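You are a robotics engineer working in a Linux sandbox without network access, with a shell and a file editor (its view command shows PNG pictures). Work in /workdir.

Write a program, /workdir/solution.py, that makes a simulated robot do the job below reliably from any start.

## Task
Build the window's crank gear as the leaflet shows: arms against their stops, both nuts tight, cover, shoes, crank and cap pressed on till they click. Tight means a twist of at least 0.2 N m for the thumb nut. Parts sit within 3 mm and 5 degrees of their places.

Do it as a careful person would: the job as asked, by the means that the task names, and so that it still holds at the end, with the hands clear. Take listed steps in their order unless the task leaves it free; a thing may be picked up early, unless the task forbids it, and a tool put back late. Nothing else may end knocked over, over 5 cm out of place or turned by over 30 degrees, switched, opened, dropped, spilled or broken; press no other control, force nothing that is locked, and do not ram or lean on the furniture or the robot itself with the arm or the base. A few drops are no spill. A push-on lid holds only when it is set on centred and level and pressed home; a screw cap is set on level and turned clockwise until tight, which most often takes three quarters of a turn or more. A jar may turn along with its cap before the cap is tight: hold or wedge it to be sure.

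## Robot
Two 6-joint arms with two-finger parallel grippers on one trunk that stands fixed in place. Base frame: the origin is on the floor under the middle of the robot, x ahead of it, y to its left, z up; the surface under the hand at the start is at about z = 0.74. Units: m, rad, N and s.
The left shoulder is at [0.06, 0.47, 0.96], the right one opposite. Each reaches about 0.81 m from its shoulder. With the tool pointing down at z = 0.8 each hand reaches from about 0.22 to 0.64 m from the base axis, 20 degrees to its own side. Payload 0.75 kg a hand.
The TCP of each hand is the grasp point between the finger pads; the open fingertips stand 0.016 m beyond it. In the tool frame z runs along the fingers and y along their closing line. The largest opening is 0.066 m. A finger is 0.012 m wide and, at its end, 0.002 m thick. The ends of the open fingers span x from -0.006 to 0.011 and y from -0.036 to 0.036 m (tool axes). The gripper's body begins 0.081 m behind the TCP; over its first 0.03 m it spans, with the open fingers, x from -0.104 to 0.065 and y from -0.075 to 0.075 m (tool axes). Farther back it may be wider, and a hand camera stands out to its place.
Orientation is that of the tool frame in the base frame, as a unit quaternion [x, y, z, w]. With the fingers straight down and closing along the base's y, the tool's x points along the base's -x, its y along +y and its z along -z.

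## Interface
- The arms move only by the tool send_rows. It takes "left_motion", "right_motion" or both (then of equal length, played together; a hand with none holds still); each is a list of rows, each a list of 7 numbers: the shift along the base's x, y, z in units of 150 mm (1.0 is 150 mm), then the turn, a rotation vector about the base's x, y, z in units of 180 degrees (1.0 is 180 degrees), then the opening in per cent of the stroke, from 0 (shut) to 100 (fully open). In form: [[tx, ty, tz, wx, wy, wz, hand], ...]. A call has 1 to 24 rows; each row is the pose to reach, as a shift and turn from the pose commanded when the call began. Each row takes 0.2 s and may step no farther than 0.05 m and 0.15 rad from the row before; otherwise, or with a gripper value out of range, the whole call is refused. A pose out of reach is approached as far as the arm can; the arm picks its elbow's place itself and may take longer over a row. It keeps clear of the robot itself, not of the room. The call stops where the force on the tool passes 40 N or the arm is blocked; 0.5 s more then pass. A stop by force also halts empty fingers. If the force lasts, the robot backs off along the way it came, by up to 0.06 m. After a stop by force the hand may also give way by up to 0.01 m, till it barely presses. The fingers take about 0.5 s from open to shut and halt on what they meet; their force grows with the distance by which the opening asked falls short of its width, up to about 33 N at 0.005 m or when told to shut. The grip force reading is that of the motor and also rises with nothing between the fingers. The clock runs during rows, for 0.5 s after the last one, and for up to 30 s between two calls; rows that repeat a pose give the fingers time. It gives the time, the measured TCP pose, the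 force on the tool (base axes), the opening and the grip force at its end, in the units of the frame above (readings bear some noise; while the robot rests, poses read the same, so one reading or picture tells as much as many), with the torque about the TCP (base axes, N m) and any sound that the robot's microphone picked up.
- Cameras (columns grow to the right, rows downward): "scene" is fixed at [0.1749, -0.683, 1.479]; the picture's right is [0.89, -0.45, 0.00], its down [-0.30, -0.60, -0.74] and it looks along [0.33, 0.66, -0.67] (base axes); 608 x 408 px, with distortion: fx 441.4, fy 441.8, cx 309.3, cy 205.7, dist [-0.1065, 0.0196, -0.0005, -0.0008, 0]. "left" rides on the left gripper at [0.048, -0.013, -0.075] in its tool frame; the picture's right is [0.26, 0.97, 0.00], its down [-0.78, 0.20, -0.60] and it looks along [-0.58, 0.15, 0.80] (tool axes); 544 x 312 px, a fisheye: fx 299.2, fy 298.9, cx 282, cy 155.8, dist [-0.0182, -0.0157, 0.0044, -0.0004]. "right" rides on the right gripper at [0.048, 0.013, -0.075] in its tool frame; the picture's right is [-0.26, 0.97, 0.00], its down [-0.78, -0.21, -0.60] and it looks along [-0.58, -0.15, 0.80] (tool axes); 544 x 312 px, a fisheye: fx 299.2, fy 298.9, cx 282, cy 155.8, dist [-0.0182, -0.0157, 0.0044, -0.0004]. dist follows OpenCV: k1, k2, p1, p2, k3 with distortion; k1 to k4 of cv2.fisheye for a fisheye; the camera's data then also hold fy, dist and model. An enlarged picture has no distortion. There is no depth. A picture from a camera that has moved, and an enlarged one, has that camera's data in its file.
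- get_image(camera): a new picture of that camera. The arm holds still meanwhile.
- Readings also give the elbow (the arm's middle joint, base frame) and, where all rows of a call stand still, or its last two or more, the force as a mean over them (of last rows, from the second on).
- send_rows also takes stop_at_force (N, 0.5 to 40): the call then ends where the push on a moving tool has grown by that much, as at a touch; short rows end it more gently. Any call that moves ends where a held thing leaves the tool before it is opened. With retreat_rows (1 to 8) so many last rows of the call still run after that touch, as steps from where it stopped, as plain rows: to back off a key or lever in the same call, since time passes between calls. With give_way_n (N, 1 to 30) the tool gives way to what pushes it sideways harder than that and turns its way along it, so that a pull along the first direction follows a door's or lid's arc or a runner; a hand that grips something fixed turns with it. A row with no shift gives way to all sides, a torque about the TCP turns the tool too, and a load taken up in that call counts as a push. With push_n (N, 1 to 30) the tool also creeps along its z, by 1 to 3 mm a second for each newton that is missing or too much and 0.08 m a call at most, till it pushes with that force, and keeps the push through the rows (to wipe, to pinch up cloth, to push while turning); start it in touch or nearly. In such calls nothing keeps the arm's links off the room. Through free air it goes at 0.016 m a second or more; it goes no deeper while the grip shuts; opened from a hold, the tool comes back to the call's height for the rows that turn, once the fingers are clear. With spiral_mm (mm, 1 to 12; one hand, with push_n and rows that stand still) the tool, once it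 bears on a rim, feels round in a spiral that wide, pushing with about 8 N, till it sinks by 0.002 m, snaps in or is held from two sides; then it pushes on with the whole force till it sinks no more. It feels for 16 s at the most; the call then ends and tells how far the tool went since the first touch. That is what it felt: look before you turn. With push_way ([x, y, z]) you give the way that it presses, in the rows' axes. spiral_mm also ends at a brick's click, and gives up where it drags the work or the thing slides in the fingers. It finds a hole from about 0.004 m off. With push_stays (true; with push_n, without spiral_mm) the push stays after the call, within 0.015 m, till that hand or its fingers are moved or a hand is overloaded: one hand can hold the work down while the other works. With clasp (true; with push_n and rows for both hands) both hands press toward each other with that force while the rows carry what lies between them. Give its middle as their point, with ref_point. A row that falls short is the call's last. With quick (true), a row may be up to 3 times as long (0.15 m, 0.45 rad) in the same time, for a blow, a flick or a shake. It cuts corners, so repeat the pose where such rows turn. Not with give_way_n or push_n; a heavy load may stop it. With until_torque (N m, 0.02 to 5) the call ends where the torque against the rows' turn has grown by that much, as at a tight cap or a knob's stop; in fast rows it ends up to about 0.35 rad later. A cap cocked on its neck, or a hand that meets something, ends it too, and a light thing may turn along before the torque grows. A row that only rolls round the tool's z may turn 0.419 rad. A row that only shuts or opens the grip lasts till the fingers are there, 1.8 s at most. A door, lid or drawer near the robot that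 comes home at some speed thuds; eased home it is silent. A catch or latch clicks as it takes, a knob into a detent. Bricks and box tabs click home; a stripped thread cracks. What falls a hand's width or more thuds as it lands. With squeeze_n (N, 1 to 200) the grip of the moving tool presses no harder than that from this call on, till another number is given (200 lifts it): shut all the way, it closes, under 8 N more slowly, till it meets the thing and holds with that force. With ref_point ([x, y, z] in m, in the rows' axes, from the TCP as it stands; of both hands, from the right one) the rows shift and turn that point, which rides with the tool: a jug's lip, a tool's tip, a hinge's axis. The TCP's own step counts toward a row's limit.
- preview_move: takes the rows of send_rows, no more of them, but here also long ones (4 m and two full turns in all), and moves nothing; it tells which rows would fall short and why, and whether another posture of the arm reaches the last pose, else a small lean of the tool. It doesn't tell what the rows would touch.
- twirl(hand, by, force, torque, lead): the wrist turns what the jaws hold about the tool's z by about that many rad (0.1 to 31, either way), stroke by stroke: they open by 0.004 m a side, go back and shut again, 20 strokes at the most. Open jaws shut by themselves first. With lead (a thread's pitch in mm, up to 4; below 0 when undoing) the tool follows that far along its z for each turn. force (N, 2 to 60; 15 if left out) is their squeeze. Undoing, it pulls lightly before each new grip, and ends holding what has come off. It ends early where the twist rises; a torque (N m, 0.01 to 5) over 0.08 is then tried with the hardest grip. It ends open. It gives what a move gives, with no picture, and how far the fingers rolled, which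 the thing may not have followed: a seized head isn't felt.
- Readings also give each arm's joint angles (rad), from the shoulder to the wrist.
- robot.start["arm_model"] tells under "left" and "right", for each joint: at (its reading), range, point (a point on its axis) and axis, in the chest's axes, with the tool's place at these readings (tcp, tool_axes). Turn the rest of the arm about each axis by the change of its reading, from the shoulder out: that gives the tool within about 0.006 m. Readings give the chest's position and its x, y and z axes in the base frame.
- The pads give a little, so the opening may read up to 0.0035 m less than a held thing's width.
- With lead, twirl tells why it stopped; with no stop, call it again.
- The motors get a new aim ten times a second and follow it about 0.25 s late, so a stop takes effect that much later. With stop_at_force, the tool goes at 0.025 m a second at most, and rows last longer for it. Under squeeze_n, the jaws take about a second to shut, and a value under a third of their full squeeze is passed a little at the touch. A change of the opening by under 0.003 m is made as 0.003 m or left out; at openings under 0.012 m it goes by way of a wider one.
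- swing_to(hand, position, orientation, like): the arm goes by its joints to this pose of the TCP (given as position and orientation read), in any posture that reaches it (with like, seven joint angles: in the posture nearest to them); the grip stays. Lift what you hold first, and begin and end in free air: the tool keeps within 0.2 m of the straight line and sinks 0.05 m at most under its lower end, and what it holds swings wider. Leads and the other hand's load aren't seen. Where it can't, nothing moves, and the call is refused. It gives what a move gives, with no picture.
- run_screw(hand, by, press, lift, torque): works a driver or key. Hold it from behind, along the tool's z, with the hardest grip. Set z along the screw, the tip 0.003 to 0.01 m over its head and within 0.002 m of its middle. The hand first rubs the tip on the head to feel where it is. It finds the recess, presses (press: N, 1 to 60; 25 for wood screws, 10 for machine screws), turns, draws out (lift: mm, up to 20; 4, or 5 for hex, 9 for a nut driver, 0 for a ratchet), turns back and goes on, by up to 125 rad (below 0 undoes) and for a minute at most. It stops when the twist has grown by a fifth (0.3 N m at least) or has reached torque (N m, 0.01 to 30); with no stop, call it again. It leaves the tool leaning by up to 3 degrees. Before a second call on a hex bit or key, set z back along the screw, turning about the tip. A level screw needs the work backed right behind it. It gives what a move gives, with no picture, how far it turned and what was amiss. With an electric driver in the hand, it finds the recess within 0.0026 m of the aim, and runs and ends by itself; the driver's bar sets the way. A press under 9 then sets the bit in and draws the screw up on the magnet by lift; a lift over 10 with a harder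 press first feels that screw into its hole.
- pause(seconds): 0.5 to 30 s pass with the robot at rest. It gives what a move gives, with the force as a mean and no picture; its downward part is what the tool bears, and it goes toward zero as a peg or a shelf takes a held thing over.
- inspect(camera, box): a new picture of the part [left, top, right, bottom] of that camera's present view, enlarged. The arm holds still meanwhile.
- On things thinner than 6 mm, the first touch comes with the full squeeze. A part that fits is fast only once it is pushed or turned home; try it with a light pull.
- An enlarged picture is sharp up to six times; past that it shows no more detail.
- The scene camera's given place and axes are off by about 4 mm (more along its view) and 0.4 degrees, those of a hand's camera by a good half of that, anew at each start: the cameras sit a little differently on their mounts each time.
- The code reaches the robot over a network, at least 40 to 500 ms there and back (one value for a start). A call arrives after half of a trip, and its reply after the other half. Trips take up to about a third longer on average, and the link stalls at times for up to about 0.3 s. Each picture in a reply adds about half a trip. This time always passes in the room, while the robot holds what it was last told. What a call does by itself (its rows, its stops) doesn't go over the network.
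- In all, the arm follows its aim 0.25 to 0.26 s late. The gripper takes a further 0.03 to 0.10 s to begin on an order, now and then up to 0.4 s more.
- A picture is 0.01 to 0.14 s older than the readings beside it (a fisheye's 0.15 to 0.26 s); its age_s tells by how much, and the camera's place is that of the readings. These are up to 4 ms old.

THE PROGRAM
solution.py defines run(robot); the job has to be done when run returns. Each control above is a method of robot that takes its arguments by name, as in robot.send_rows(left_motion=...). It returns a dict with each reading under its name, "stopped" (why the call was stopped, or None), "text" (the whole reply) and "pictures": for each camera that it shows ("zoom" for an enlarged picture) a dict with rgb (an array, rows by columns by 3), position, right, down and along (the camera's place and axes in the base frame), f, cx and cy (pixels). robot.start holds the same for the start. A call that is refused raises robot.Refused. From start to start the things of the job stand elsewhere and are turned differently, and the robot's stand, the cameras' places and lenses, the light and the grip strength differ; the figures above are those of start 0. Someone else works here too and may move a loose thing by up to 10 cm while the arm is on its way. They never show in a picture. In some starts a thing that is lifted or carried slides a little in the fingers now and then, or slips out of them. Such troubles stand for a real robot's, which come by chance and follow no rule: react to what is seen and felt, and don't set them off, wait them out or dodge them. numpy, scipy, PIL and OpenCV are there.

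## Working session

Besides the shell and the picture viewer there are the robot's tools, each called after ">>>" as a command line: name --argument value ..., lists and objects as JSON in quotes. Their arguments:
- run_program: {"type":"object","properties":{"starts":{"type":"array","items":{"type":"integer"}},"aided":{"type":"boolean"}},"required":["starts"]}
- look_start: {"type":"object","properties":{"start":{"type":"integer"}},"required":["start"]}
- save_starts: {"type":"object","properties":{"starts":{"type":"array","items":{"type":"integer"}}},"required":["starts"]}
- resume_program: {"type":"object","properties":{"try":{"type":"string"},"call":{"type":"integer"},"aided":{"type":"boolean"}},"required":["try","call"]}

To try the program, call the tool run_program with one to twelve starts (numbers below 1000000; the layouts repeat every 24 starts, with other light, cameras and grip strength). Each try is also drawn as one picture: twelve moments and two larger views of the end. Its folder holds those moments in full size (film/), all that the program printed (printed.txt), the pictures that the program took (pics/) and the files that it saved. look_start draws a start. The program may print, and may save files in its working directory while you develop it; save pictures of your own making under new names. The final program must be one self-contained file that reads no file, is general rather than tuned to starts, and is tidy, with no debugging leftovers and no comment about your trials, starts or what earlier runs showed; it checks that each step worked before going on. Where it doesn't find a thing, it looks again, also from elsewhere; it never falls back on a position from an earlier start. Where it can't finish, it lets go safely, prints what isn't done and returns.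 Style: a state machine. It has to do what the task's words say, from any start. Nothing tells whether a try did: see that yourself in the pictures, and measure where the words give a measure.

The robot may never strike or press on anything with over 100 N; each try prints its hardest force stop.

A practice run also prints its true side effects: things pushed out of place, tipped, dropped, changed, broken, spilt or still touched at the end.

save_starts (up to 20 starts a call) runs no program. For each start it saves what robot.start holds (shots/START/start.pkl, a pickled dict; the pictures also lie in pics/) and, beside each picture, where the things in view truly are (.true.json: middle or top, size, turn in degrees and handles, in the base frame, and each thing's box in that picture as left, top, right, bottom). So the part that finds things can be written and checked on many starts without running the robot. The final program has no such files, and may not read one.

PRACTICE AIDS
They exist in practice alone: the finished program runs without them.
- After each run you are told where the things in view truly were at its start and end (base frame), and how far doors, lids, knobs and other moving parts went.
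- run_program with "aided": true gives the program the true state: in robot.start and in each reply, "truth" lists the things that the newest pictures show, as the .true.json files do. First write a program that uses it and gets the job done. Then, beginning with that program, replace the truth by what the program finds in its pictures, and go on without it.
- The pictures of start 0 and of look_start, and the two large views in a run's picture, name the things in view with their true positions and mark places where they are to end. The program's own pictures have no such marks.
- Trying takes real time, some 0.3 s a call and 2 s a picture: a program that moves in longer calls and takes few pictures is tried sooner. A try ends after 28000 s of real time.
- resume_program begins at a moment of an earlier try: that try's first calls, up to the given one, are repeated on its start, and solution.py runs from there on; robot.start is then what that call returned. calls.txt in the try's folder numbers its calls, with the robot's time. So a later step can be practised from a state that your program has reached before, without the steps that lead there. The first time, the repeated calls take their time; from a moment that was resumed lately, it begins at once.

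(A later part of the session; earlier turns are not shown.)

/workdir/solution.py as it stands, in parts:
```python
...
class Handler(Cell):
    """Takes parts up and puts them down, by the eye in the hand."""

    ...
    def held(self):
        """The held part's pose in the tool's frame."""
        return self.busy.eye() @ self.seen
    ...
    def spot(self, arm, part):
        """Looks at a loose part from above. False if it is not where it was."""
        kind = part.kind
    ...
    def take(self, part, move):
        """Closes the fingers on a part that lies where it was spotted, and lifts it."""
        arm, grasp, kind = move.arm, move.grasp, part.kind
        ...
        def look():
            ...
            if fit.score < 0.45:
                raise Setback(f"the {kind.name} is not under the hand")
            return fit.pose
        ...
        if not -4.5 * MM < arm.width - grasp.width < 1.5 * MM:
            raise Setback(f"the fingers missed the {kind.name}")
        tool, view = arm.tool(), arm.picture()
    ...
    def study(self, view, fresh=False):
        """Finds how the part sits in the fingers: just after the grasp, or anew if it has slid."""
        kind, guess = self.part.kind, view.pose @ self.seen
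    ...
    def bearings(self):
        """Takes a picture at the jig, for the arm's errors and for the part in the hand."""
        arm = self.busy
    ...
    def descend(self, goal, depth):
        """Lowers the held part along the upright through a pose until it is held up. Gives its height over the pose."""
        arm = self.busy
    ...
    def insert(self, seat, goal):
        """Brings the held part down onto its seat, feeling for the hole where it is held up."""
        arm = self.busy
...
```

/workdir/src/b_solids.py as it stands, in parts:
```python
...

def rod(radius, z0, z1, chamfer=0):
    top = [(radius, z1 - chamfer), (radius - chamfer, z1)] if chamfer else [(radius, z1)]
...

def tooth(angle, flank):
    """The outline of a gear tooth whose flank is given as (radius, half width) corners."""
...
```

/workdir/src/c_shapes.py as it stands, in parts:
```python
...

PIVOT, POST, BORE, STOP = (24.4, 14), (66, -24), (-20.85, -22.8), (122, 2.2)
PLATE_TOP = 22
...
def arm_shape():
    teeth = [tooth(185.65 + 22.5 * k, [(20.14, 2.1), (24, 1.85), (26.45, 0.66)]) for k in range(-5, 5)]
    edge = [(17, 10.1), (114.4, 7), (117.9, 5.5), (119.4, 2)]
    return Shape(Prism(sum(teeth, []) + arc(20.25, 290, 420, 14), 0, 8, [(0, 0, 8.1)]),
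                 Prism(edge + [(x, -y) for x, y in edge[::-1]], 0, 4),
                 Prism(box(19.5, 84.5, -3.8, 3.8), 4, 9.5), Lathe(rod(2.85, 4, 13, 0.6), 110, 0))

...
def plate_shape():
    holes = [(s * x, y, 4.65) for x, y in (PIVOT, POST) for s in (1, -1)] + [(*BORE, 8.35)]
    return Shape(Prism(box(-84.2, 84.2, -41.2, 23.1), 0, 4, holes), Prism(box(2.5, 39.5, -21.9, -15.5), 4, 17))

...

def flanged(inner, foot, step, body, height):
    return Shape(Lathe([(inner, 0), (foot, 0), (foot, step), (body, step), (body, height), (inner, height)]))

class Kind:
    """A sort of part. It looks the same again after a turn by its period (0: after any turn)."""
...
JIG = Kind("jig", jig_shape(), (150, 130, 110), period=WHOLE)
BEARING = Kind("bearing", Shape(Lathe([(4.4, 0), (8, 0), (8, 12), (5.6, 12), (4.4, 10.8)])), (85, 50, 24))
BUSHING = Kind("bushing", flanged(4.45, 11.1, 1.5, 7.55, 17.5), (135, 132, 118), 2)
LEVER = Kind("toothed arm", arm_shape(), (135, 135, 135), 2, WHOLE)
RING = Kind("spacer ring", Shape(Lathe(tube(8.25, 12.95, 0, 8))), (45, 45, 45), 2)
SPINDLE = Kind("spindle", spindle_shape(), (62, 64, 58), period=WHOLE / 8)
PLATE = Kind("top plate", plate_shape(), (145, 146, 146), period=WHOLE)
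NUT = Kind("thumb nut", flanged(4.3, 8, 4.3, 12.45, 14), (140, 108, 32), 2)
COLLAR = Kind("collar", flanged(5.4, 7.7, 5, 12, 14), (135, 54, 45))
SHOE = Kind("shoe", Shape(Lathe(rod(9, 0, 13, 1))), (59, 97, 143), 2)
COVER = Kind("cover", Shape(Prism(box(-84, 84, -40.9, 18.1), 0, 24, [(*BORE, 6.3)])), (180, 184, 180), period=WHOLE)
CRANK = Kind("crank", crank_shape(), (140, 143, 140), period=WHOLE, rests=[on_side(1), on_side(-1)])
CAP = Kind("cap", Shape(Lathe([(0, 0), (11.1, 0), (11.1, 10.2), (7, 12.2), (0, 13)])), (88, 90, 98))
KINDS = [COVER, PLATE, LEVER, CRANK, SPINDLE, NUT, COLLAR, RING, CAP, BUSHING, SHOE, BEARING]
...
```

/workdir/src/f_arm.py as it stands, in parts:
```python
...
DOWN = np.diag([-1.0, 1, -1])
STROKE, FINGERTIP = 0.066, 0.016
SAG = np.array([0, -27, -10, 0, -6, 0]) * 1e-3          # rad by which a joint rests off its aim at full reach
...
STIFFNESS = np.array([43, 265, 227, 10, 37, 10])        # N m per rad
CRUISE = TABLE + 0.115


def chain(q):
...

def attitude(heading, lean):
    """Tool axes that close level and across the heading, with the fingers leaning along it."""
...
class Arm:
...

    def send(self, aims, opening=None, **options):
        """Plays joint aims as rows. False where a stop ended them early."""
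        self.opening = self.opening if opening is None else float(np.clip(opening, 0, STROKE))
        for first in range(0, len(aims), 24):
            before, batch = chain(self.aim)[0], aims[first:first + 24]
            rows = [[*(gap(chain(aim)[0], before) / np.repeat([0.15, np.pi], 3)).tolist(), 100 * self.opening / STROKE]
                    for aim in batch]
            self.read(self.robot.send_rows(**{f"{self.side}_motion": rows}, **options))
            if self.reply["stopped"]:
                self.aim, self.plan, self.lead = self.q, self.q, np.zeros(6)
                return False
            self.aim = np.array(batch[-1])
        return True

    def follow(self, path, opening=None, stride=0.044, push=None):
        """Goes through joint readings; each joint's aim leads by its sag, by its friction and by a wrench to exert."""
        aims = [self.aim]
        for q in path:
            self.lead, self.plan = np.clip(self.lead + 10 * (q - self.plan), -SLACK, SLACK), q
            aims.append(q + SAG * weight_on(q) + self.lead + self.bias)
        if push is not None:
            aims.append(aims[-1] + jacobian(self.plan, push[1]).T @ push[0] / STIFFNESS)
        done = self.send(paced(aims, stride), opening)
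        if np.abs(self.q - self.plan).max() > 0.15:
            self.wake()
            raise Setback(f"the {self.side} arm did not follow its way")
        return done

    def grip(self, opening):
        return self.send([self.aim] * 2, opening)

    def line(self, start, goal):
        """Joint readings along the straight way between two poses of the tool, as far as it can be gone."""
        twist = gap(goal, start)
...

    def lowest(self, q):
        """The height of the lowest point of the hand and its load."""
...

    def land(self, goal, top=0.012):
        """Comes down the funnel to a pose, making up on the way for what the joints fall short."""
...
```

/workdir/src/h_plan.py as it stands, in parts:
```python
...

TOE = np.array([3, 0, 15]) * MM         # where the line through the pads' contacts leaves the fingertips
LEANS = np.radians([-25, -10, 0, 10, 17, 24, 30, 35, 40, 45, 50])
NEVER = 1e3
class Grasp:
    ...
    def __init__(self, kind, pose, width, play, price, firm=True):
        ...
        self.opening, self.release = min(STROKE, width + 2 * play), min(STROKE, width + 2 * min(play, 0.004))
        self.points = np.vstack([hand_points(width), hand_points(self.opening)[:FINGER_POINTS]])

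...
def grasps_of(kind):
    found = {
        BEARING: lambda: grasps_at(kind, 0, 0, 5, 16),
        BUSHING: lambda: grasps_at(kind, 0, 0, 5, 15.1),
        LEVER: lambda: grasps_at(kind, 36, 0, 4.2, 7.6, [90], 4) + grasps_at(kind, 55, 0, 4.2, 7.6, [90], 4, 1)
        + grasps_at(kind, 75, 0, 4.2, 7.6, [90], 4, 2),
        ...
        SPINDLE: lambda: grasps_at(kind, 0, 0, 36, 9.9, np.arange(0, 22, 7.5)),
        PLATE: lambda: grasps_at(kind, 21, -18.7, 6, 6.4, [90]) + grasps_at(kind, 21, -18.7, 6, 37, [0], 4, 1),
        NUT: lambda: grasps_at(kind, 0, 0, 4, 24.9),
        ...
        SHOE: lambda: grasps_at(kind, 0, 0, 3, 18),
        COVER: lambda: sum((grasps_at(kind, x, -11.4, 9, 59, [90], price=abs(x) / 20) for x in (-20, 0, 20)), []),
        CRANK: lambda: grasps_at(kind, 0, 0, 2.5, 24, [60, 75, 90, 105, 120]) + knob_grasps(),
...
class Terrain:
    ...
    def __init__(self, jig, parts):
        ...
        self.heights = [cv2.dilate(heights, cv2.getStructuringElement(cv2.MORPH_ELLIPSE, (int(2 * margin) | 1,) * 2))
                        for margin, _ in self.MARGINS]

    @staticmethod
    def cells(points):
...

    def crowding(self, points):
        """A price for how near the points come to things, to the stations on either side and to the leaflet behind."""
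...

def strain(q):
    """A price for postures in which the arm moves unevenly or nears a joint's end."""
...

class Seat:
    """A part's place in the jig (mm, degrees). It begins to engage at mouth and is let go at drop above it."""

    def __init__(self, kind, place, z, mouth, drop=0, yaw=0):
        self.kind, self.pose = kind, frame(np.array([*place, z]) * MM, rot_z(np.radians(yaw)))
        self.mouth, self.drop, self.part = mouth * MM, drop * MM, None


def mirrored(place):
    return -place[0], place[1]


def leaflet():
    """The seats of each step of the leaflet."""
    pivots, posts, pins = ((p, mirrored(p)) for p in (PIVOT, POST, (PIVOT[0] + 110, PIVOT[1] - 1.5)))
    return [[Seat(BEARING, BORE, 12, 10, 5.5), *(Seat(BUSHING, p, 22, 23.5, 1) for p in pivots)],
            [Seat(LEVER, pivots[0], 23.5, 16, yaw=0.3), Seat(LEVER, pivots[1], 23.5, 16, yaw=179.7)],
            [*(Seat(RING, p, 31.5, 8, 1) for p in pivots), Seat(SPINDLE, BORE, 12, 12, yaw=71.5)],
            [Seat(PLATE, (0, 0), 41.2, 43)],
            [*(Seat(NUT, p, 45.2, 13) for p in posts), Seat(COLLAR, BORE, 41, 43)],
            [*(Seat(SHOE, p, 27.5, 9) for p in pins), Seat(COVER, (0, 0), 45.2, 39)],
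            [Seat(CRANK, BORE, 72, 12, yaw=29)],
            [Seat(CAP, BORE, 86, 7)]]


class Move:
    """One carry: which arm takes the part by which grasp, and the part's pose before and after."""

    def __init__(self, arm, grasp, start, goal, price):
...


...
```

View /tmp/m.png

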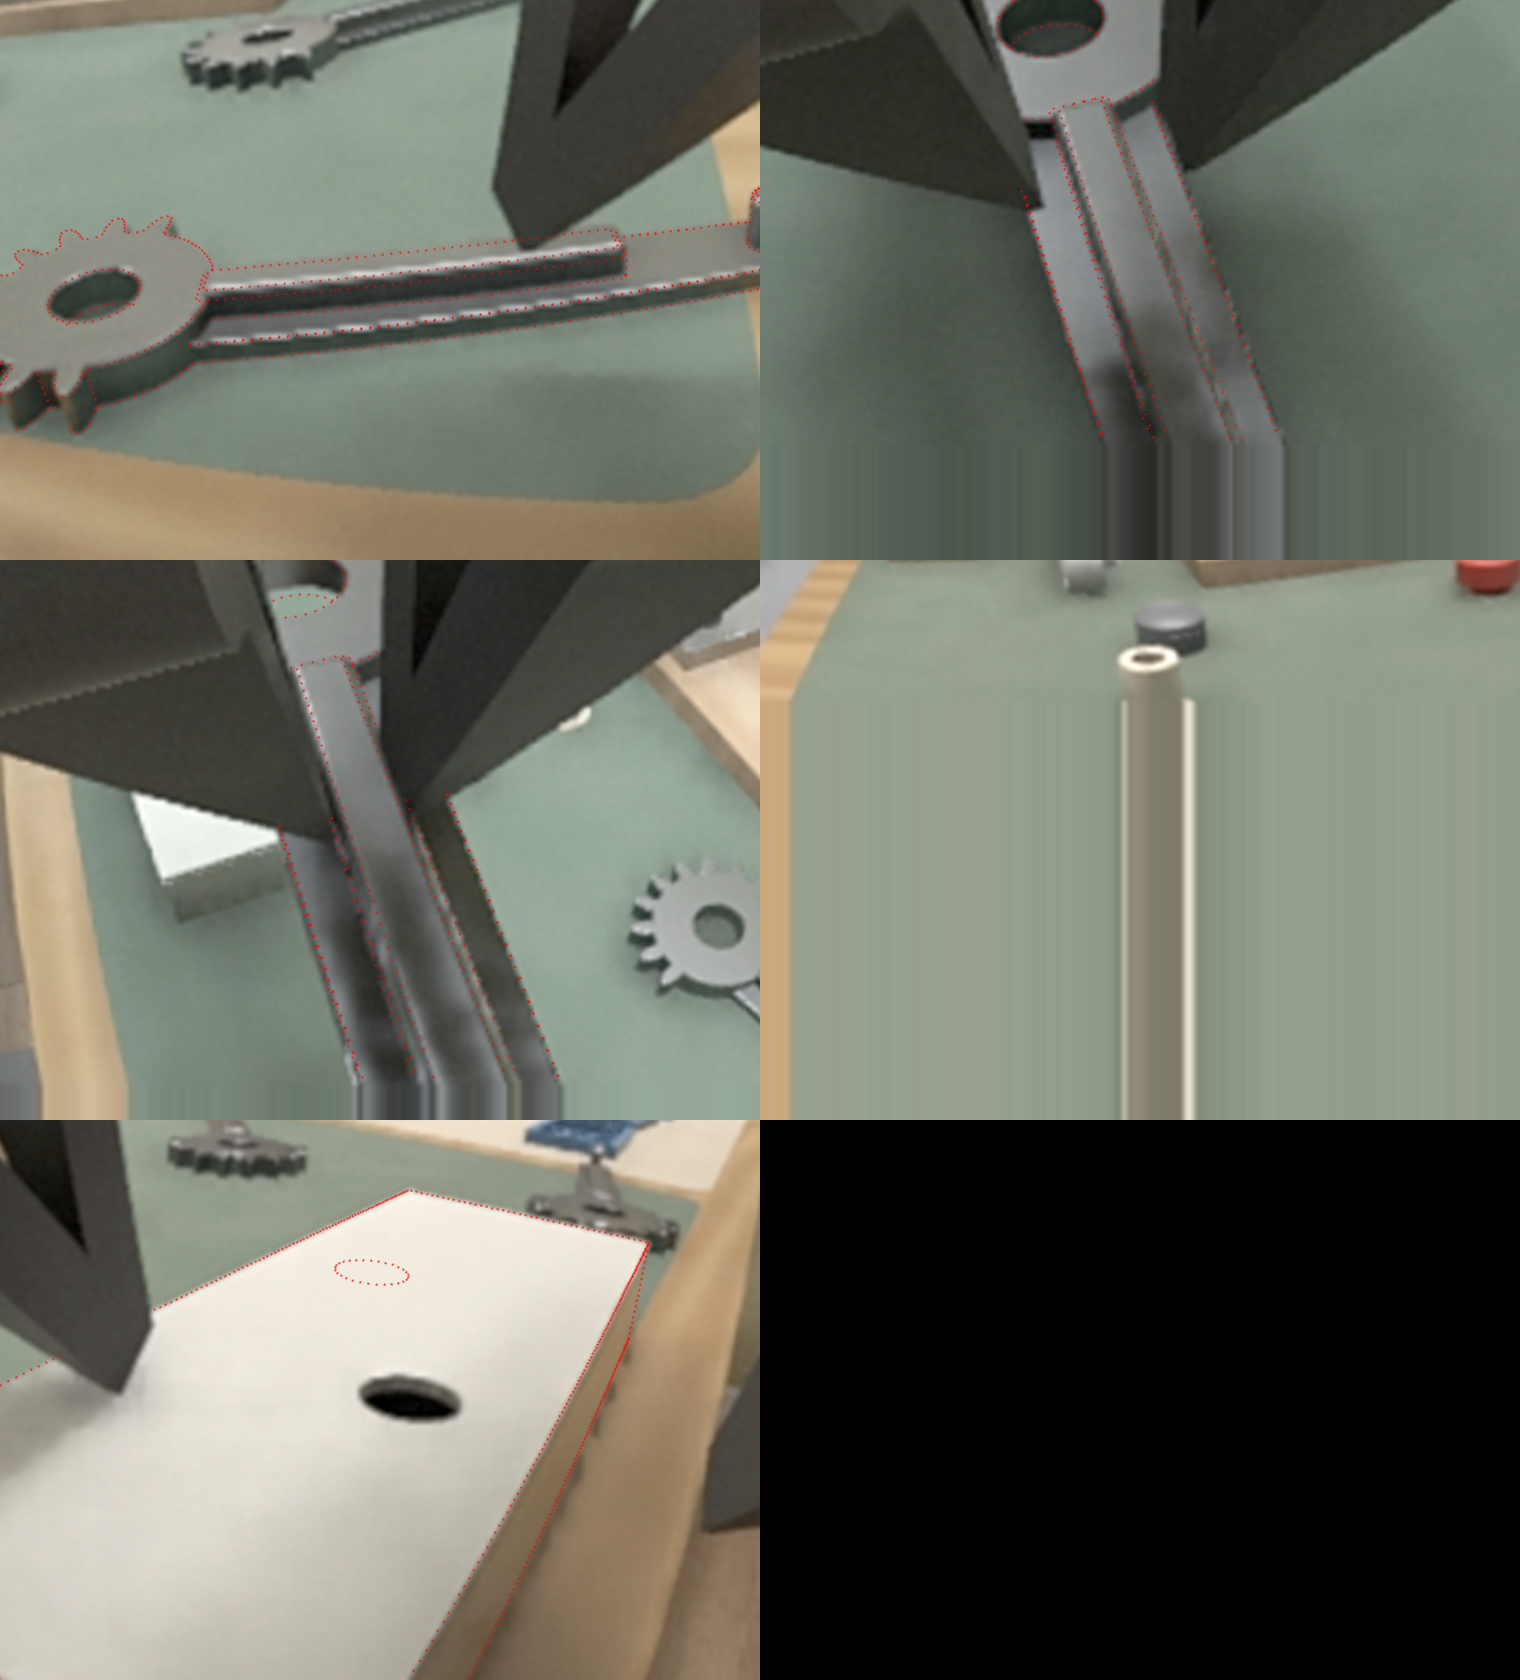

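```bash
cd /workdir
python - <<'E'
def sub(f,a,b):
    s=open(f).read(); assert a in s,(f,a); open(f,'w').write(s.replace(a,b))
f='src/b_solids.py'
s=open(f).read(); i=s.index("def rod("); j=s.index("def tooth(")
s=s[:i]+'''def chamfered(*corners):
    """A section from corners (radius, z) and (radius, z, chamfer)."""
    section, points = [], np.array([corner[:2] for corner in corners], float)
    for corner, point, *sides in zip(corners, points, np.roll(points, 1, 0), np.roll(points, -1, 0)):
        section += [point + corner[2] * unit(side - point) for side in sides] if corner[2:] else [point]
    return section


def rod(radius, z0, z1, *chamfer):
    return chamfered((0, z0), (radius, z0), (radius, z1, *chamfer), (0, z1))


'''+s[j:]; open(f,'w').write(s)
f='src/c_shapes.py'
sub(f,"(24.4, 14), (66, -24), (-20.85, -22.8), (122, 2.2)","(24.4, 14), (66, -24), (-20.8, -22.7), (122, 2.2)\nARM_PIN = 110.1")
sub(f,"[(20.14, 2.1), (24, 1.85), (26.45, 0.66)]","[(20.2, 2.25), (24, 1.75), (26.3, 0.78)]")
sub(f,"edge = [(17, 10.1), (114.4, 7), (117.9, 5.5), (119.4, 2)]","edge = [(17, -10.2), (114.5, -7), (118, -5.5), (119.5, -2)]")
sub(f,"arc(20.25, 290, 420, 14), 0, 8, [(0, 0, 8.1)])","arc(20.3, 290, 420, 14), 0, 8, [(0, 0, 8)])")
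sub(f,"edge[::-1]], 0, 4),","edge[::-1]], 0, 4.1),")
sub(f,"Prism(box(19.5, 84.5, -3.8, 3.8), 4, 9.5), Lathe(rod(2.85, 4, 13, 0.6), 110, 0))","Prism(box(18.3, 85.1, -4, 4), 4.1, 9.2, (), 1.1), Lathe(rod(2.8, 4.1, 13.3, 0.6), ARM_PIN, 0))")
sub(f,"(s * x, y, 4.65) for x, y in (PIVOT, POST) for s in (1, -1)] + [(*BORE, 8.35)]","(s * x, y, 4.5) for x, y in (PIVOT, POST) for s in (1, -1)] + [(*BORE, 8.25)]")
sub(f,"Prism(box(-84.2, 84.2, -41.2, 23.1), 0, 4, holes), Prism(box(2.5, 39.5, -21.9, -15.5), 4, 17))","Prism(box(-84.1, 84.1, -41.1, 23.1), 0, 4.8, holes), Prism(box(2.5, 39.4, -21.5, -15.3), 4.8, 16.7))")
s=open(f).read(); i=s.index("def flanged("); j=s.index("class Kind:")
s=s[:i]+'''def turned(*corners):
    return Shape(Lathe(chamfered(*corners)))


'''+s[j:]; open(f,'w').write(s)
sub(f,"Shape(Lathe([(4.4, 0), (8, 0), (8, 12), (5.6, 12), (4.4, 10.8)]))","turned((4.4, 0), (8, 0, 0.5), (8, 12, 0.45), (4.4, 12, 0.9))")
sub(f,"flanged(4.45, 11.1, 1.5, 7.55, 17.5), (135, 132, 118), 2)","turned((4.45, 0), (10.8, 0), (10.8, 2), (7.5, 2), (7.5, 17.5, 0.4), (4.45, 17.5)),\n               (135, 132, 118), 2)")
sub(f,"Shape(Lathe(tube(8.25, 12.95, 0, 8)))","turned((8.1, 0), (13, 0, 0.45), (13, 8, 0.45), (8.1, 8, 0.4))")
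sub(f,"flanged(4.3, 8, 4.3, 12.45, 14)","turned((4.5, 0), (8, 0), (8, 4.2), (12.45, 4.2), (12.45, 14), (4.5, 14))")
sub(f,"flanged(5.4, 7.7, 5, 12, 14), (135, 54, 45))","turned((5.4, 0), (7.75, 0, 0.9), (7.75, 5.3), (11.85, 5.3), (11.85, 13.9), (5.4, 13.9)),\n              (135, 54, 45))")
sub(f,"Shape(Lathe(rod(9, 0, 13, 1)))","turned((0, 0), (9, 0), (9, 13, 1), (0, 13))")
sub(f,"Shape(Lathe([(0, 0), (11.1, 0), (11.1, 10.2), (7, 12.2), (0, 13)]))","turned((0, 0), (11, 0), (11, 9.9), (6.5, 11.7), (0, 12.5))")
sub(f,"box(-84, 84, -40.9, 18.1), 0, 24,","box(-83.9, 83.9, -40.9, 18.1), 0, 24,")

f='src/f_arm.py'
sub(f,"CRUISE = TABLE + 0.115\n","CRUISE = TABLE + 0.115\nBODY_FRONT, BODY_TOP = 0.187, 0.94\n")
sub(f,'''def attitude(''','''def near_body(points):
    return ((points[..., 0] < BODY_FRONT) & (points[..., 2] < BODY_TOP)).any(-1)


def attitude(''')
s=open(f).read(); i=s.index("    def send("); j=s.index("    def line(")
s=s[:i]+'''    def send(self, aims, opening=None, **options):
        """Plays joint aims as rows. False where a stop ended them early."""
        self.opening = self.opening if opening is None else float(np.clip(opening, 0, STROKE))
        for first in range(0, len(aims), 24):
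            before, batch = chain(self.aim)[0], aims[first:first + 24]
            rows = [[*(gap(chain(aim)[0], before) / np.repeat([0.15, np.pi], 3)).tolist(), 100 * self.opening / STROKE]
                    for aim in batch]
            self.read(self.robot.send_rows(**{f"{self.side}_motion": rows}, **options))
            self.aim = np.array(batch[-1])
            if self.reply["stopped"] or "out of reach" in self.reply["text"]:
                self.wake()
                return False
        return True

    def follow(self, path, opening=None, stride=0.044, push=np.zeros(6), **options):
        """Goes through joint readings; each joint's aim leads by its sag, by its friction and by a wrench to exert."""
        aims = [self.aim]
        for q in path:
            self.lead, self.plan = np.clip(self.lead + 10 * (q - self.plan), -SLACK, SLACK), q
            aims.append(q + SAG * weight_on(q) + self.lead + self.bias)
        if push.any():
            aims[-1] = aims[-1] + jacobian(self.plan, carry(chain(self.plan)[0], TOE)).T @ push / STIFFNESS
        if not self.send(paced(aims, stride), opening, **options):
            return False
        if np.abs(self.q - self.plan).max() > 0.25:
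            self.wake()
            return False
        return True

    def grip(self, opening):
        return self.send([self.aim] * 2, opening)

'''+s[j:]
i=s.index("    def lowest("); j=s.index("    def land(")
s=s[:i]+'''    def extent(self, q):
        """Points on the hand and its load."""
        return carry(self.tool(q), np.vstack([hand_points(STROKE), self.load]))

    def lowest(self, q):
        return self.extent(q)[:, 2].min()

    def travel(self, goal, opening=None, ground=None):
        """Goes straight up, over the ground's heights or over everything, and straight down to these joint readings."""
        def between(a, b):
            return np.linspace(a, b, 2 + int(np.abs(a - b).max() / 0.04))

        def way_up(q):
            return [q, *self.line(self.tool(q), raised(self.tool(q), max(0, level - self.lowest(q))))]

        def lifted(q):
            while self.lowest(q) < level - 0.002:
                q = q - [0, 0.004, 0, 0, 0, 0]
            return q

        level, self.bias = CRUISE, np.zeros(6)
        if ground:
            level = max((ground(X) - X[:, 2]).max() + X[:, 2].min() for X in map(self.extent, between(self.plan, goal)))
        up, down = way_up(self.plan), way_up(goal)[::-1]
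        if not self.follow([*up, *map(lifted, between(up[-1], down[0])), *down], opening):
            raise Setback(f"the {self.side} arm was stopped on its way")

    def park(self):
        self.travel(np.array([1.4 * self.outward, -0.3, 1.95, 0, 1.3, 0]))

    def funnel(self, goal):
        """The way down to a pose, by height, on which every joint keeps turning one way and so lands evenly."""
        end = self.joints(goal)
        rates = (self.joints(raised(goal, 0.005)) - end) / 0.005
        rates += np.array([0, 0.5, -1, 0, 0.5, 0]) * max(0, rates[2] + 1.5)
        least = np.array([0.25, 0, 0, 0.7, 0.7, 0.7])
        choices = np.where(np.abs(rates) < least, least * list(itertools.product((1, -1), repeat=6)), rates)
        rates = choices[norm((choices - rates) @ jacobian(end).T * [1, 1, 0.3, 0.03, 0.03, 0.03]).argmin()]
        return lambda height: end + rates * height

'''+s[j:]; open(f,'w').write(s)
sub(f,"STROKE, FINGERTIP = 0.066, 0.016","STROKE = 0.066\nTOE = np.array([3, 0, 15]) * MM         # where the line through the pads' contacts leaves the fingertips")
f='src/h_plan.py'
sub(f,"TOE = np.array([3, 0, 15]) * MM         # where the line through the pads' contacts leaves the fingertips\n","")
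sub(f,"grasps_at(kind, 0, 0, 5, 16)","grasps_at(kind, 0, 0, 6.5, 16)")
sub(f,"grasps_at(kind, 0, 0, 5, 15.1)","grasps_at(kind, 0, 0, 6, 15)")
sub(f,"4.2, 7.6,","4.4, 8,")
sub(f,"-18.7, 6, 6.4,","-18.4, 7, 6.2,"); sub(f,"-18.7, 6, 37,","-18.4, 7, 37,")
sub(f,"-11.4, 9, 59","-11.4, 13, 59")
sub(f,'''for margin, _ in self.MARGINS]
''','''for margin, _ in self.MARGINS]
        self.wide = cv2.dilate(self.heights[-1], np.ones((21, 21)))
''')
s=open(f).read(); i=s.index("    def crowding("); j=s.index("def strain(")
s=s[:i]+'''    def walls(self, points):
        """How high the stations on either side and the leaflet behind may stand at these points."""
        x, y, _ = np.moveaxis(carry(inverse(self.jig), points), -1, 0)
        sides = np.minimum(3 * (np.abs(x) - 0.31), np.where(y > -0.125, 0.12, 0.065)) * (y < 0.115)
        return TABLE + np.maximum(np.maximum(sides, 2.5 * (y - 0.115)), 0)

    def ground(self, points):
        """The heights at which these points can be carried."""
        return np.clip(np.maximum(self.wide[self.cells(points)], self.walls(points)) + 0.018, TABLE + 0.035, TABLE + 0.14)

    def crowding(self, points):
        """A price for how near the points come to things."""
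        cells, z = self.cells(points), points[..., 2]
        price = NEVER * ((z.min(-1) < TABLE - 0.5 * MM) | near_body(points))
        for heights, (_, toll) in zip(self.heights, self.MARGINS):
            price = np.maximum(price, toll * (z < heights[cells]).any(-1))
        return price + np.maximum(self.walls(points) - z, 0).max(-1) / 0.015


'''+s[j:]
i=s.index("class Seat:"); j=s.index("class Move:")
s=s[:i]+'''class Seat:
    """A part's place in the jig (mm, degrees) and how it gets there.

    The part begins to engage at mouth above its place, and the fingers can bring it down to drop above it.
    Its guide is the seat of the loose part that it goes onto, with the point on that part at which they first meet."""

    def __init__(self, kind, place, z, mouth, drop=0, yaw=0, guide=None):
        self.kind, self.pose = kind, frame(np.array([*place, z]) * MM, rot_z(np.radians(yaw)))
        self.mouth, self.drop, self.guide, self.part = mouth * MM, drop * MM, guide, None


def mirrored(place):
    return -place[0], place[1]


def leaflet():
    """The seats of each step of the leaflet."""
    pivots, posts, pins = ((p, mirrored(p)) for p in (PIVOT, POST, (PIVOT[0] + ARM_PIN, PIVOT[1] - 1.5)))
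    levers = [Seat(LEVER, pivots[0], 24, 15.5, yaw=0.3), Seat(LEVER, pivots[1], 24, 15.5, yaw=179.7)]
    spindle = Seat(SPINDLE, BORE, 12, 12, yaw=71.5)
    top = (spindle, (0, 0, 72))
    crank = Seat(CRANK, BORE, 72, 12, yaw=29, guide=top)
    return [[Seat(BEARING, BORE, 12, 10, 4), *(Seat(BUSHING, p, 22, 23.5) for p in pivots)],
            levers,
            [*(Seat(RING, p, 32, 7.5, 1) for p in pivots), spindle],
            [Seat(PLATE, (0, 0), 41.2, 16.8)],
            [*(Seat(NUT, p, 46, 12) for p in posts), Seat(COLLAR, BORE, 40.7, 43.3, guide=top)],
            [*(Seat(SHOE, p, 28, 9.3, guide=(lever, (ARM_PIN, 0, 13))) for p, lever in zip(pins, levers)),
             Seat(COVER, (0, 0), 46, 14, guide=top)],
            [crank],
            [Seat(CAP, BORE, 86, 7, guide=(crank, (0, 0, 21)))]]


'''+s[j:]; open(f,'w').write(s)
f='src/i_cell.py'
sub(f,"if usable(q) and 0.7 < q[2] < 2.45:","if usable(q) and 0.7 < q[2] < 2.45 and not near_body(arm.extent(q) - 0.01):")
sub(f,'''            if q is not None and arm.travel(q, opening):
''','''            if q is not None:
                arm.travel(q, opening)
''')
E
cat > src/j_handling.py <<'E'


# ---------------------------------------------------------------- taking and placing

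class Search:
    """Where a hole may be, along and across the tool's heading, after the tries that missed it."""

    def __init__(self):
        ticks = np.arange(-5, 5.1, 0.25) * MM
        self.spots = np.stack(np.meshgrid(ticks, ticks), -1).reshape(-1, 2)
        self.chances = (1 + norm(self.spots / [0.7 * MM, 0.4 * MM]) ** 2 / 4) ** -3

    def miss(self, track):
        track = np.vstack([np.linspace(a, b, 6) for a, b in zip(track, track[1:] + track[-1:])])
        self.chances *= 1 - 0.8 * np.exp(-(norm(self.spots[:, None] - track).min(1) / (0.55 * MM)) ** 4)

    def best(self):
        return self.spots[cv2.GaussianBlur(self.chances.reshape(41, 41), (0, 0), 3, sigmaY=2).argmax()]


class Handler(Cell):
    """Takes parts up and puts them down, by the eye in the hand."""

    def __init__(self, robot):
        super().__init__(robot)
        self.part, self.grasp, self.seen = None, None, None

    @property
    def held(self):
        """The held part's pose in the tool's frame."""
        return self.busy.eye() @ self.seen

    def carried(self, q=None):
        return self.busy.tool(q) @ self.held

    def tool_for(self, pose):
        return pose @ inverse(self.held)

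    def others(self, *without):
        return [self.jig.body, *self.bodies(*without)]

    def spot(self, part):
        """Looks at a loose part from above. False if it is not where it was."""
        arm, kind = self.busy, part.kind
        q = self.viewpoint(arm, part.middle, 0.2 + 0.6 * kind.shape.radius)
        if q is None:
            return True
        arm.travel(q, STROKE)
        view = arm.picture()
        guesses = [part.pose]
        if kind in (COVER, PLATE):
            guesses.append(part.pose @ frame(kind.shape.middle * [2, 2, 0], rot_z(np.pi)))
        doubt = level_doubt(0.005, 0.001, 0.004, 0.06 if kind.period else 1e-4)
        fit = max((locate([view], kind.shape, guess, doubt, self.others(part)) for guess in guesses), key=lambda f: f.score)
        misfit = colour_misfit(colour_of([view], Part(kind, fit.pose)), kind.colour)
        note("spot", view, [(kind, fit.pose)], score=fit.score, twist=fit.twist, misfit=misfit, flip=abs(gap(fit.pose, part.pose)[5]) > 1)  # dev
        if fit.score < 0.5 or misfit > 4:
            return False
        part.pose = fit.pose
        return True

    def take(self, part, move):
        """Closes the fingers on a part that lies where it was spotted, and lifts it."""
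        arm, grasp, kind = move.arm, move.grasp, part.kind
        views, doubt = [], level_doubt(0.002, 0.0015, 0.005, 0.02 if kind.period else 1e-4)

        def look():
            views.append(arm.picture())
            fit = locate(views, kind.shape, move.start, doubt, self.others(part))
            note("take", views[-1], [(kind, fit.pose)], score=fit.score, twist=fit.twist, swell=fit.swell)  # dev
            if fit.score < 0.45:
                raise Setback(f"the {kind.name} is not under the hand")
            return fit.pose

        tool = move.start @ grasp.pose
        clear = carry(move.start, kind.shape.cloud)[:, 2].max() - carry(tool, grasp.points)[:, 2].min() + 0.008
        arm.travel(arm.joints(raised(tool, clear + 0.015) @ frame([0, 0, -0.025])), grasp.opening)
        arm.glide(raised(look() @ grasp.pose, clear), stride=0.015)
        pose = look()
        for leeway in (1, 1, 1.2, 1.5, 2):
            arm.land(pose @ grasp.pose)
            pose = look()
            miss = gap(arm.tool(), pose @ grasp.pose)[:3] @ rot_z(heading_of(tool))
            note("landed", miss=miss)  # dev
            if (np.abs(miss) < leeway * grasp.leeway).all():
                break
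        else:
            raise Setback(f"the fingers do not get round the {kind.name}")
        arm.grip(0)
        note("closed", width=arm.width, want=grasp.width, moved=gap(arm.tool(), arm.tool(views[-1].q)))  # dev
        if not -4.5 * MM < arm.width - grasp.width < 1.5 * MM:
            raise Setback(f"the fingers missed the {kind.name}")
        tool = arm.tool()
        pose = frame(tool[:3, 1] * (inverse(grasp.pose) - inverse(tool) @ pose)[1, 3]) @ pose
        self.part, self.grasp, self.seen = part, grasp, inverse(tool @ arm.eye()) @ pose
        arm.load = carry(self.held, thinned(kind.shape.cloud, 200))
        arm.glide(raised(tool, 0.02), stride=0.01)
        self.study(arm.picture(), fresh=True)

    def study(self, view, fresh=False):
        """Finds how the part sits in the fingers: just after the grasp, or anew if it has slid."""
        kind, guess = self.part.kind, view.pose @ self.seen
        if self.busy.width < self.grasp.width - 5 * MM:
            raise Setback(f"the {kind.name} slipped out of the fingers")
        doubt = spreads(*[0.0005] * 3, 0.012, 0.012, 0.015 if kind.period else 1e-4)
        pivot = carry(self.busy.tool(view.q), TOE)
        fit = locate([view], kind.shape, guess, doubt if fresh else doubt / 50, pivot=pivot)
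        slid = locate([view], kind.shape, guess, 25 * doubt, pivot=pivot)
        note("study", view, [(kind, fit.pose)], score=fit.score, twist=fit.twist if fresh else None, lscore=slid.score, SLID=slid.twist if slid.score > fit.score + 0.12 else None, width=self.busy.width)  # dev
        if slid.score > fit.score + 0.12:
            self.seen = inverse(view.pose) @ slid.pose
        elif fresh:
            self.seen = inverse(view.pose) @ fit.pose
        self.part.pose = view.pose @ self.seen

    def bearings(self):
        """Takes a picture at the jig, for the arm's errors and for the part in the hand."""
        arm = self.busy
        view = arm.picture()
        if self.part:
            self.part.pose = view.pose @ self.seen
        fit = arm.sight(view, *self.jig.body, self.bodies())
        note("sight", view, [(JIG, self.jig.pose)], **(dict(score=fit.score, twist=fit.twist, count=fit.count) if fit else {}))  # dev
        if self.part:
            self.study(view)
        return view

    def entry(self, seat, views):
        """How far the part's way in lies to the side of its seat, where it goes onto a loose part."""
        if not seat.guide:
            return np.zeros(3)
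        guide, point = seat.guide[0].part, np.array(seat.guide[1]) * MM
        doubt = spreads(3e-4, 3e-4, 3e-4, 0.003, 0.003, 0.015) if guide.kind is LEVER else spreads(3e-4, 3e-4, 3e-4, 0.02, 0.02, 0.03)
        pivot = guide.pose[:3, 3] - UP * (0.05 if guide.kind is CRANK else 0)
        fit = locate(views, guide.kind.shape, guide.pose, doubt, self.others(guide), pivot)
        aside = carry(fit.pose, point) - (carry(self.jig.pose, [*BORE, 0] * np.array(MM)) if seat.kind is COVER else (self.jig.pose @ seat.pose)[:3, 3])
        note("guide", views[-1], [(guide.kind, fit.pose)], score=fit.score, twist=fit.twist, count=fit.count, aside=aside)  # dev
        return aside * [1, 1, 0] if fit.score > 0.4 else np.zeros(3)

    def descend(self, goal, depth):
        """Lowers the held part along the upright through a pose until it is held up. Gives its height over the pose."""
        arm, before = self.busy, np.inf
        while True:
            planned, height = (self.carried(q)[2, 3] - goal[2, 3] for q in (arm.plan, arm.q))
            note("down", planned=planned, off=np.r_[(self.carried()[:3, 3] - goal[:3, 3]) @ rot_z(heading_of(arm.tool())), gap(self.carried(), goal)[3:]], force=arm.force)  # dev
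            if height - planned > (3.5 * MM if before - height < 1.2 * MM else 7 * MM) or planned < depth + 0.3 * MM:
                return height
            before = height
            arm.glide(self.tool_for(raised(goal, max(planned - 3.5 * MM, depth))), stride=0.003)

    def peck(self, goal, gate, search):
        """Sets the part on the rim just short of the likeliest spot and slides it across. True if it sinks in."""
        arm, turn = self.busy, rot_z(heading_of(self.tool_for(goal)))
        spot, track = search.best(), []
        arm.land(self.tool_for(frame(turn @ [spot[0] - 0.5 * MM, spot[1], gate + 1 * MM]) @ goal), 0.008)
        for ahead, below in np.array([(-0.5, 2.5), (0, 4.5), (1.5, 5), (3, 5), (4.5, 5)]) * MM:
            track.append((self.carried()[:3, 3] - goal[:3, 3]) @ turn)
            arm.glide(self.tool_for(frame(turn @ [spot[0] + ahead, spot[1], gate - below]) @ goal), stride=0.002)
            place = (self.carried()[:3, 3] - goal[:3, 3]) @ turn
            note("peck", spot=spot, was=track[-1] - [0, 0, gate], now=place - [0, 0, gate], force=arm.force)  # dev
            if place[2] < gate - 2.2 * MM:
                return True
            if place[0] > spot[0] + 1.5 * MM:
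                break
        search.miss([p[:2] for p in (*track, place)])
        return False

    def insert(self, seat, goal):
        """Brings the held part down onto its seat, feeling for the hole where it is held up."""
        arm, kind = self.busy, seat.kind
        over = max(seat.mouth, 43 * MM if kind in (PLATE, COVER) else 0)
        arm.travel(arm.joints(self.tool_for(raised(goal, over + 0.026))), ground=self.terrain(self.part).ground)
        views = [self.bearings()]
        arm.glide(self.tool_for(raised(goal, over + 0.013)), stride=0.015)
        views.append(self.bearings())
        if over > seat.mouth:
            arm.glide(self.tool_for(raised(goal, seat.mouth + 0.013)), stride=0.005)
            views.append(self.bearings())
        entry = frame(self.entry(seat, views)) @ goal
        goal = entry if kind in (SHOE, CRANK, CAP) else goal
        search, gate = Search(), seat.mouth
        for _ in range(10):
            if self.peck(entry, gate, search):
                here = self.carried()
                height = self.descend(goal if kind in (COLLAR, COVER) else frame([*here[:2, 3], goal[2, 3]], goal[:3, :3]), seat.drop - 6 * MM)
                if height < seat.drop + 2.5 * MM or kind in (NUT, SHOE, COVER, CRANK, CAP):
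                    self.bearings()  # dev
                    return goal
                if height < gate - 4 * MM:
                    search, gate, entry = Search(), height, goal
            self.bearings()
        raise Setback(f"the {kind.name} does not go in")

    def let_go(self):
        arm, part = self.busy, self.part
        part.pose = self.carried()
        arm.ease()
        arm.grip(self.grasp.release)
        self.part, arm.load = None, np.empty((0, 3))
        clear = carry(part.pose, part.kind.shape.cloud)[:, 2].max() - arm.lowest(arm.q) + 0.008
        arm.glide(raised(arm.tool(), clear), stride=0.01)

    def set_down(self, goal):
        arm, part = self.busy, self.part
        arm.travel(arm.joints(self.tool_for(raised(goal, 0.018))), ground=self.terrain(part).ground)
        self.study(arm.picture())
        arm.land(self.tool_for(raised(goal, 2 * MM)), 0.008)
        self.descend(goal, -4 * MM)
        self.let_go()
        part.pose = frame([*part.pose[:2, 3], goal[2, 3]], goal[:3, :3])

    def press(self, goal):
        """Pushes the held part straight down, harder and harder, until it clicks."""
        arm = self.busy
        for force in (8, 14, 20, 26, 32):
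            arm.plan, arm.bias = arm.joints(self.tool_for(frame(self.carried()[:3, 3], goal[:3, :3]))), np.zeros(6)
            arm.follow([arm.plan], stride=0.003, push=np.array([0, 0, -force, 0, 0, 0.0]))
            note("press", want=force, off=gap(self.carried(), goal), force=arm.force, text=extra(arm.reply))  # dev
            if "click" in arm.reply["text"]:
                return True
        return False

    def to_stop(self, goal):
        """Swings the held toothed arm about its pivot against its stop pin."""
        here = self.carried()
        way = -np.sign((inverse(self.jig.pose) @ goal)[0, 3])
        self.busy.ease()
        self.busy.glide(self.tool_for(frame(here[:3, 3], rot_z(way * np.radians(2.2)) @ goal[:3, :3])), stride=0.001)
        note("stop", off=gap(self.carried(), goal))  # dev

    def screw(self, goal):
        arm = self.busy
        grasp = inverse(self.held)
        headings = np.radians(np.arange(-60, 61, 5))
        tools = np.array([self.carried() @ frame(axes=rot_z(a)) @ grasp for a in headings])
        good = headings[strain(arm.joints(tools)) + self.terrain(self.part).crowding(self.grasp.points @ np.swapaxes(tools[:, :3, :3], 1, 2) + tools[:, None, :3, 3]) < 8]
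        note("range", lo=float(good.min()), hi=float(good.max()))
        now, total, base = 0, 0, frame(self.carried()[:3, 3], goal[:3, :3])
        arm.ease()
        for stroke in range(14):
            while now > good.min() + 0.01:
                step = min(0.2, now - good.min())
                now, total = now - step, total + step
                arm.glide(raised(base, -1.5 * MM) @ frame(axes=rot_z(now)) @ grasp, stride=0.004)
                twist = (arm.aim - arm.q)[5] * STIFFNESS[5]
                note("turn", total=float(total), off=gap(self.carried(), goal)[:3], twist=float(twist), tq=arm.torque * 1., lag=arm.plan - arm.q, text=extra(arm.reply))
                if abs(twist) > 0.33:
                    return
            base[2, 3] = self.carried()[2, 3]
            arm.ease()
            arm.grip(self.grasp.release)
            now = good.max()
            arm.follow([arm.joints(base @ frame(axes=rot_z(a)) @ grasp) for a in np.linspace(good.min(), now, 20)], stride=0.01)
            arm.land(base @ frame(axes=rot_z(now)) @ grasp, 0.004)
            arm.grip(0)
            self.bearings()
E
cat > src/k_job.py <<'E'


# ---------------------------------------------------------------- the job

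class Job(Handler):
    """The state machine: each state does one thing and returns the next."""

    def __init__(self, robot):
        super().__init__(robot)
        self.steps, self.seat, self.chosen, self.moves, self.goal = leaflet(), None, None, None, None
        self.setbacks = 0

    def run(self):
        state = self.begin
        while state:
            checkpoint(self, state)  # dev
            try:
                state = state()
            except Setback as trouble:
                print(trouble)
                note("SETBACK", text=str(trouble))  # dev
                self.setbacks += 1
                state = self.recover if self.setbacks < 4 else None

    def begin(self):
        self.wake()
        return self.survey

    def survey(self):
        self.rest()
        plan = self.overview()
        if not self.jig:
            self.find_jig(plan)
        self.find_parts(plan)
        note("survey", n=len(self.parts))  # dev
        return self.choose

    def choose(self):
        seats = next((seats for step in self.steps if (seats := [s for s in step if not s.part])), None)
        if not seats:
            return self.finish
        self.seat = seats[0]
        loose = [p for p in self.parts if p.kind is self.seat.kind and not p.seat]
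        if not loose:
            raise Setback(f"no {self.seat.kind.name} is to be seen")
        routes = [route(self.arms, part, self.seat, self.terrain(part)) for part in loose]
        best = np.argmin([price for _, price in routes])
        self.chosen, self.moves = loose[best], routes[best][0]
        return self.look

    def look(self):
        self.engage(self.moves[0].arm)
        if not self.spot(self.chosen):
            self.parts.remove(self.chosen)
            return self.survey
        self.moves, price = route(self.arms, self.chosen, self.seat, self.terrain(self.chosen))
        note("=====", kind=self.seat.kind.name, moves=[(m.arm.side, round(float(m.price), 1)) for m in self.moves], lean=float(np.degrees(np.arccos(-self.moves[0].grasp.pose[2, 2]))))  # dev
        if price > NEVER:
            raise Setback(f"there is no way to take the {self.seat.kind.name} to its place")
        return self.fetch if self.moves[0].arm is self.busy else self.look

    def fetch(self):
        self.take(self.chosen, self.moves[0])
        return self.hand_on if len(self.moves) > 1 else self.fit

    def hand_on(self):
        self.set_down(self.moves[0].goal)
        return self.choose

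    def fit(self):
        self.goal = self.insert(self.seat, raised(self.moves[0].goal, -self.seat.drop))
        return self.fasten

    def fasten(self):
        kind = self.seat.kind
        if kind is LEVER:
            self.to_stop(self.goal)
        elif kind is NUT:
            self.screw(self.goal)
        elif kind in (SHOE, COVER, CRANK, CAP):
            self.press(self.goal)
        self.let_go()
        return self.check

    def check(self):
        part, kind = self.chosen, self.seat.kind
        part.pose = self.goal
        view = self.bearings()
        doubt = spreads(0.0004, 0.0004, 0.002, 0.015, 0.015, 0.03 if kind.period else 1e-4)
        fit = locate([view], kind.shape, self.goal, doubt, self.others(part), self.goal[:3, 3])
        note("check", view, [(kind, fit.pose)], score=fit.score, twist=fit.twist)  # dev
        part.seat, self.seat.part = self.seat, part
        if kind is LEVER:
            part.pose = frame(self.goal[:3, 3], rot_z(yaw_of(fit.pose)))
        return self.choose

    def recover(self):
        if self.part:
            self.let_go()
        if self.busy:
            self.busy.grip(min(STROKE, self.busy.width + 0.01))
        if self.chosen in self.parts and not self.chosen.seat:
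            self.parts.remove(self.chosen)
        return self.survey

    def finish(self):
        self.rest()


def run(robot):
    robot = Rec(robot)  # dev
    return devrun(robot)  # dev
    Job(robot).run()
E
python - <<'E'
def sub(f,a,b):
    s=open(f).read(); assert a in s,(f,a); open(f,'w').write(s.replace(a,b))
sub('src/f_arm.py','def near_body(','''def heading_of(tool):
    return np.arctan2(-tool[0, 1], tool[1, 1])


def near_body(''')
f='src/h_plan.py'
sub(f,'''        self.points = np.vstack([hand_points(width)''','''        self.leeway = np.array([1.5 if kind not in (LEVER, PLATE, COVER) else 4, 2.2, 1.4 if kind in (LEVER, RING, BEARING) else 2]) * MM
        self.points = np.vstack([hand_points(width)''')
E
cat >> dev/rec.py <<'E'
def extra(r): return [l for l in r['text'].splitlines() if not l.startswith(('left_','right_','clock','chest','left joints','right joints'))] or None
def checkpoint(job, state):
    if state.__name__ in ('choose','fit','fasten'):
        KS = KINDS + [JIG]; seats = [s for st in job.steps for s in st]
        def P(p): return None if p is None else (KS.index(p.kind), p.pose, p.merit, seats.index(p.seat) if p.seat else None)
        d = dict(state=state.__name__, jig=P(job.jig), parts=[P(p) for p in job.parts], busy=job.arms.index(job.busy) if job.busy else None, trained=[job.arms.index(a) for a in job.trained],
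                 arms=[{k: v for k, v in a.__dict__.items() if k not in ('robot', 'reply')} for a in job.arms], scene=job.robot.start['pictures']['scene'] | {'rgb': np.zeros((408, 608, 3), np.uint8)[:, :, :]} if 0 else None)
        if state.__name__ != 'choose':
            m = job.moves[0]
            d.update(part=job.parts.index(job.part), seat=seats.index(job.seat), seen=job.seen, grasp=grasps_of(job.part.kind).index(job.grasp), move=(m.start, m.goal), goal=job.goal)
        LOG.append(('note', pickle.loads(pickle.dumps(d)), 'state', Rec.n))
        with open('notes.txt', 'a') as f: f.write(f'{Rec.n} @{state.__name__}\n')
RESUME = None
def devrun(robot):
    try:
        if RESUME:
            run, call = RESUME; L = pickle.load(open(f'/workdir/runs/{run}/log.pkl', 'rb')); d = [e[1] for e in L if e[2] == 'state' and e[3] == call][0]
            first = robot.start; robot.start = pickle.load(open(f'/workdir/shots/{int(run.split("start")[1]) }/start.pkl', 'rb')); Rec.n = call
            job = Job(robot); KS = KINDS + [JIG]; seats = [s for st in job.steps for s in st]
            def P(t):
                p = Part(KS[t[0]], t[1], t[2])
                if t[3] is not None: p.seat = seats[t[3]]; p.seat.part = p
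                return p
            job.jig = P(d['jig']); job.parts = [P(t) for t in d['parts']]; job.busy = None if d['busy'] is None else job.arms[d['busy']]; job.trained = {job.arms[i] for i in d['trained']}
            for a, s in zip(job.arms, d['arms']): a.__dict__.update(s)
            if 'part' in d:
                job.part = job.chosen = job.parts[d['part']]; job.seat = seats[d['seat']]; job.seen = d['seen']; job.grasp = grasps_of(job.part.kind)[d['grasp']]; job.goal = d['goal']
                job.moves = [Move(job.busy, job.grasp, *d['move'], 0)]
            job.begin = getattr(job, d['state'])
        else: job = Job(robot)
        job.run()
    except Exception: note('EXC', t=traceback.format_exc()); print(traceback.format_exc()[-500:])
    finally: save()
E
sed -i "s/if r.get('stopped') or 'heard' in.*/if n!='preview_move' and n not in ('get_image','inspect') and (r.get('stopped') or extra(r)): note('event', stopped=r.get('stopped'), text=extra(r))/" dev/rec.py
cat > dev/mk.py <<'E'
import sys,glob
"""mk.py [final | resume RUN CALL | extra files]"""
src=''.join(open(f).read() for f in sorted(glob.glob('/workdir/src/*.py'))); a=sys.argv[1:]
if a[:1]==['final']: src=''.join(l for l in src.splitlines(True) if not l.rstrip().endswith('# dev'))
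else:
    src+=open('/workdir/dev/rec.py').read()
    if a[:1]==['resume']: src+=f'RESUME=({a[1]!r},{a[2]})\n'; a=a[3:]
    for f in a: src+=open(f).read()
open('/workdir/solution.py','w').write(src); compile(src,'solution.py','exec'); print(len(src.splitlines()),'lines')
E
python dev/mk.py; cd dev; python t_route.py 0 4
```

```text
1767 lines
0 [ 0.53 -0.03] 8s  ring:r1 hing:r1 hing:l2  arm:r1  arm:r1>l3 ring:r1 ring:l2 ndle:l2 late:r1  nut:r0  nut:l1 llar:l600 shoe:r1 shoe:r9>l1 over:r2 rank:l6 cap:l1
4 [ 0.54 -0.09] 5s  ring:r0 hing:r1 hing:r1  arm:r1  arm:r5 ring:r2 ring:r6 ndle:l2 late:r2  nut:r0  nut:r1 llar:r600 shoe:r0 shoe:r9 over:r1 rank:r2 cap:r1
```

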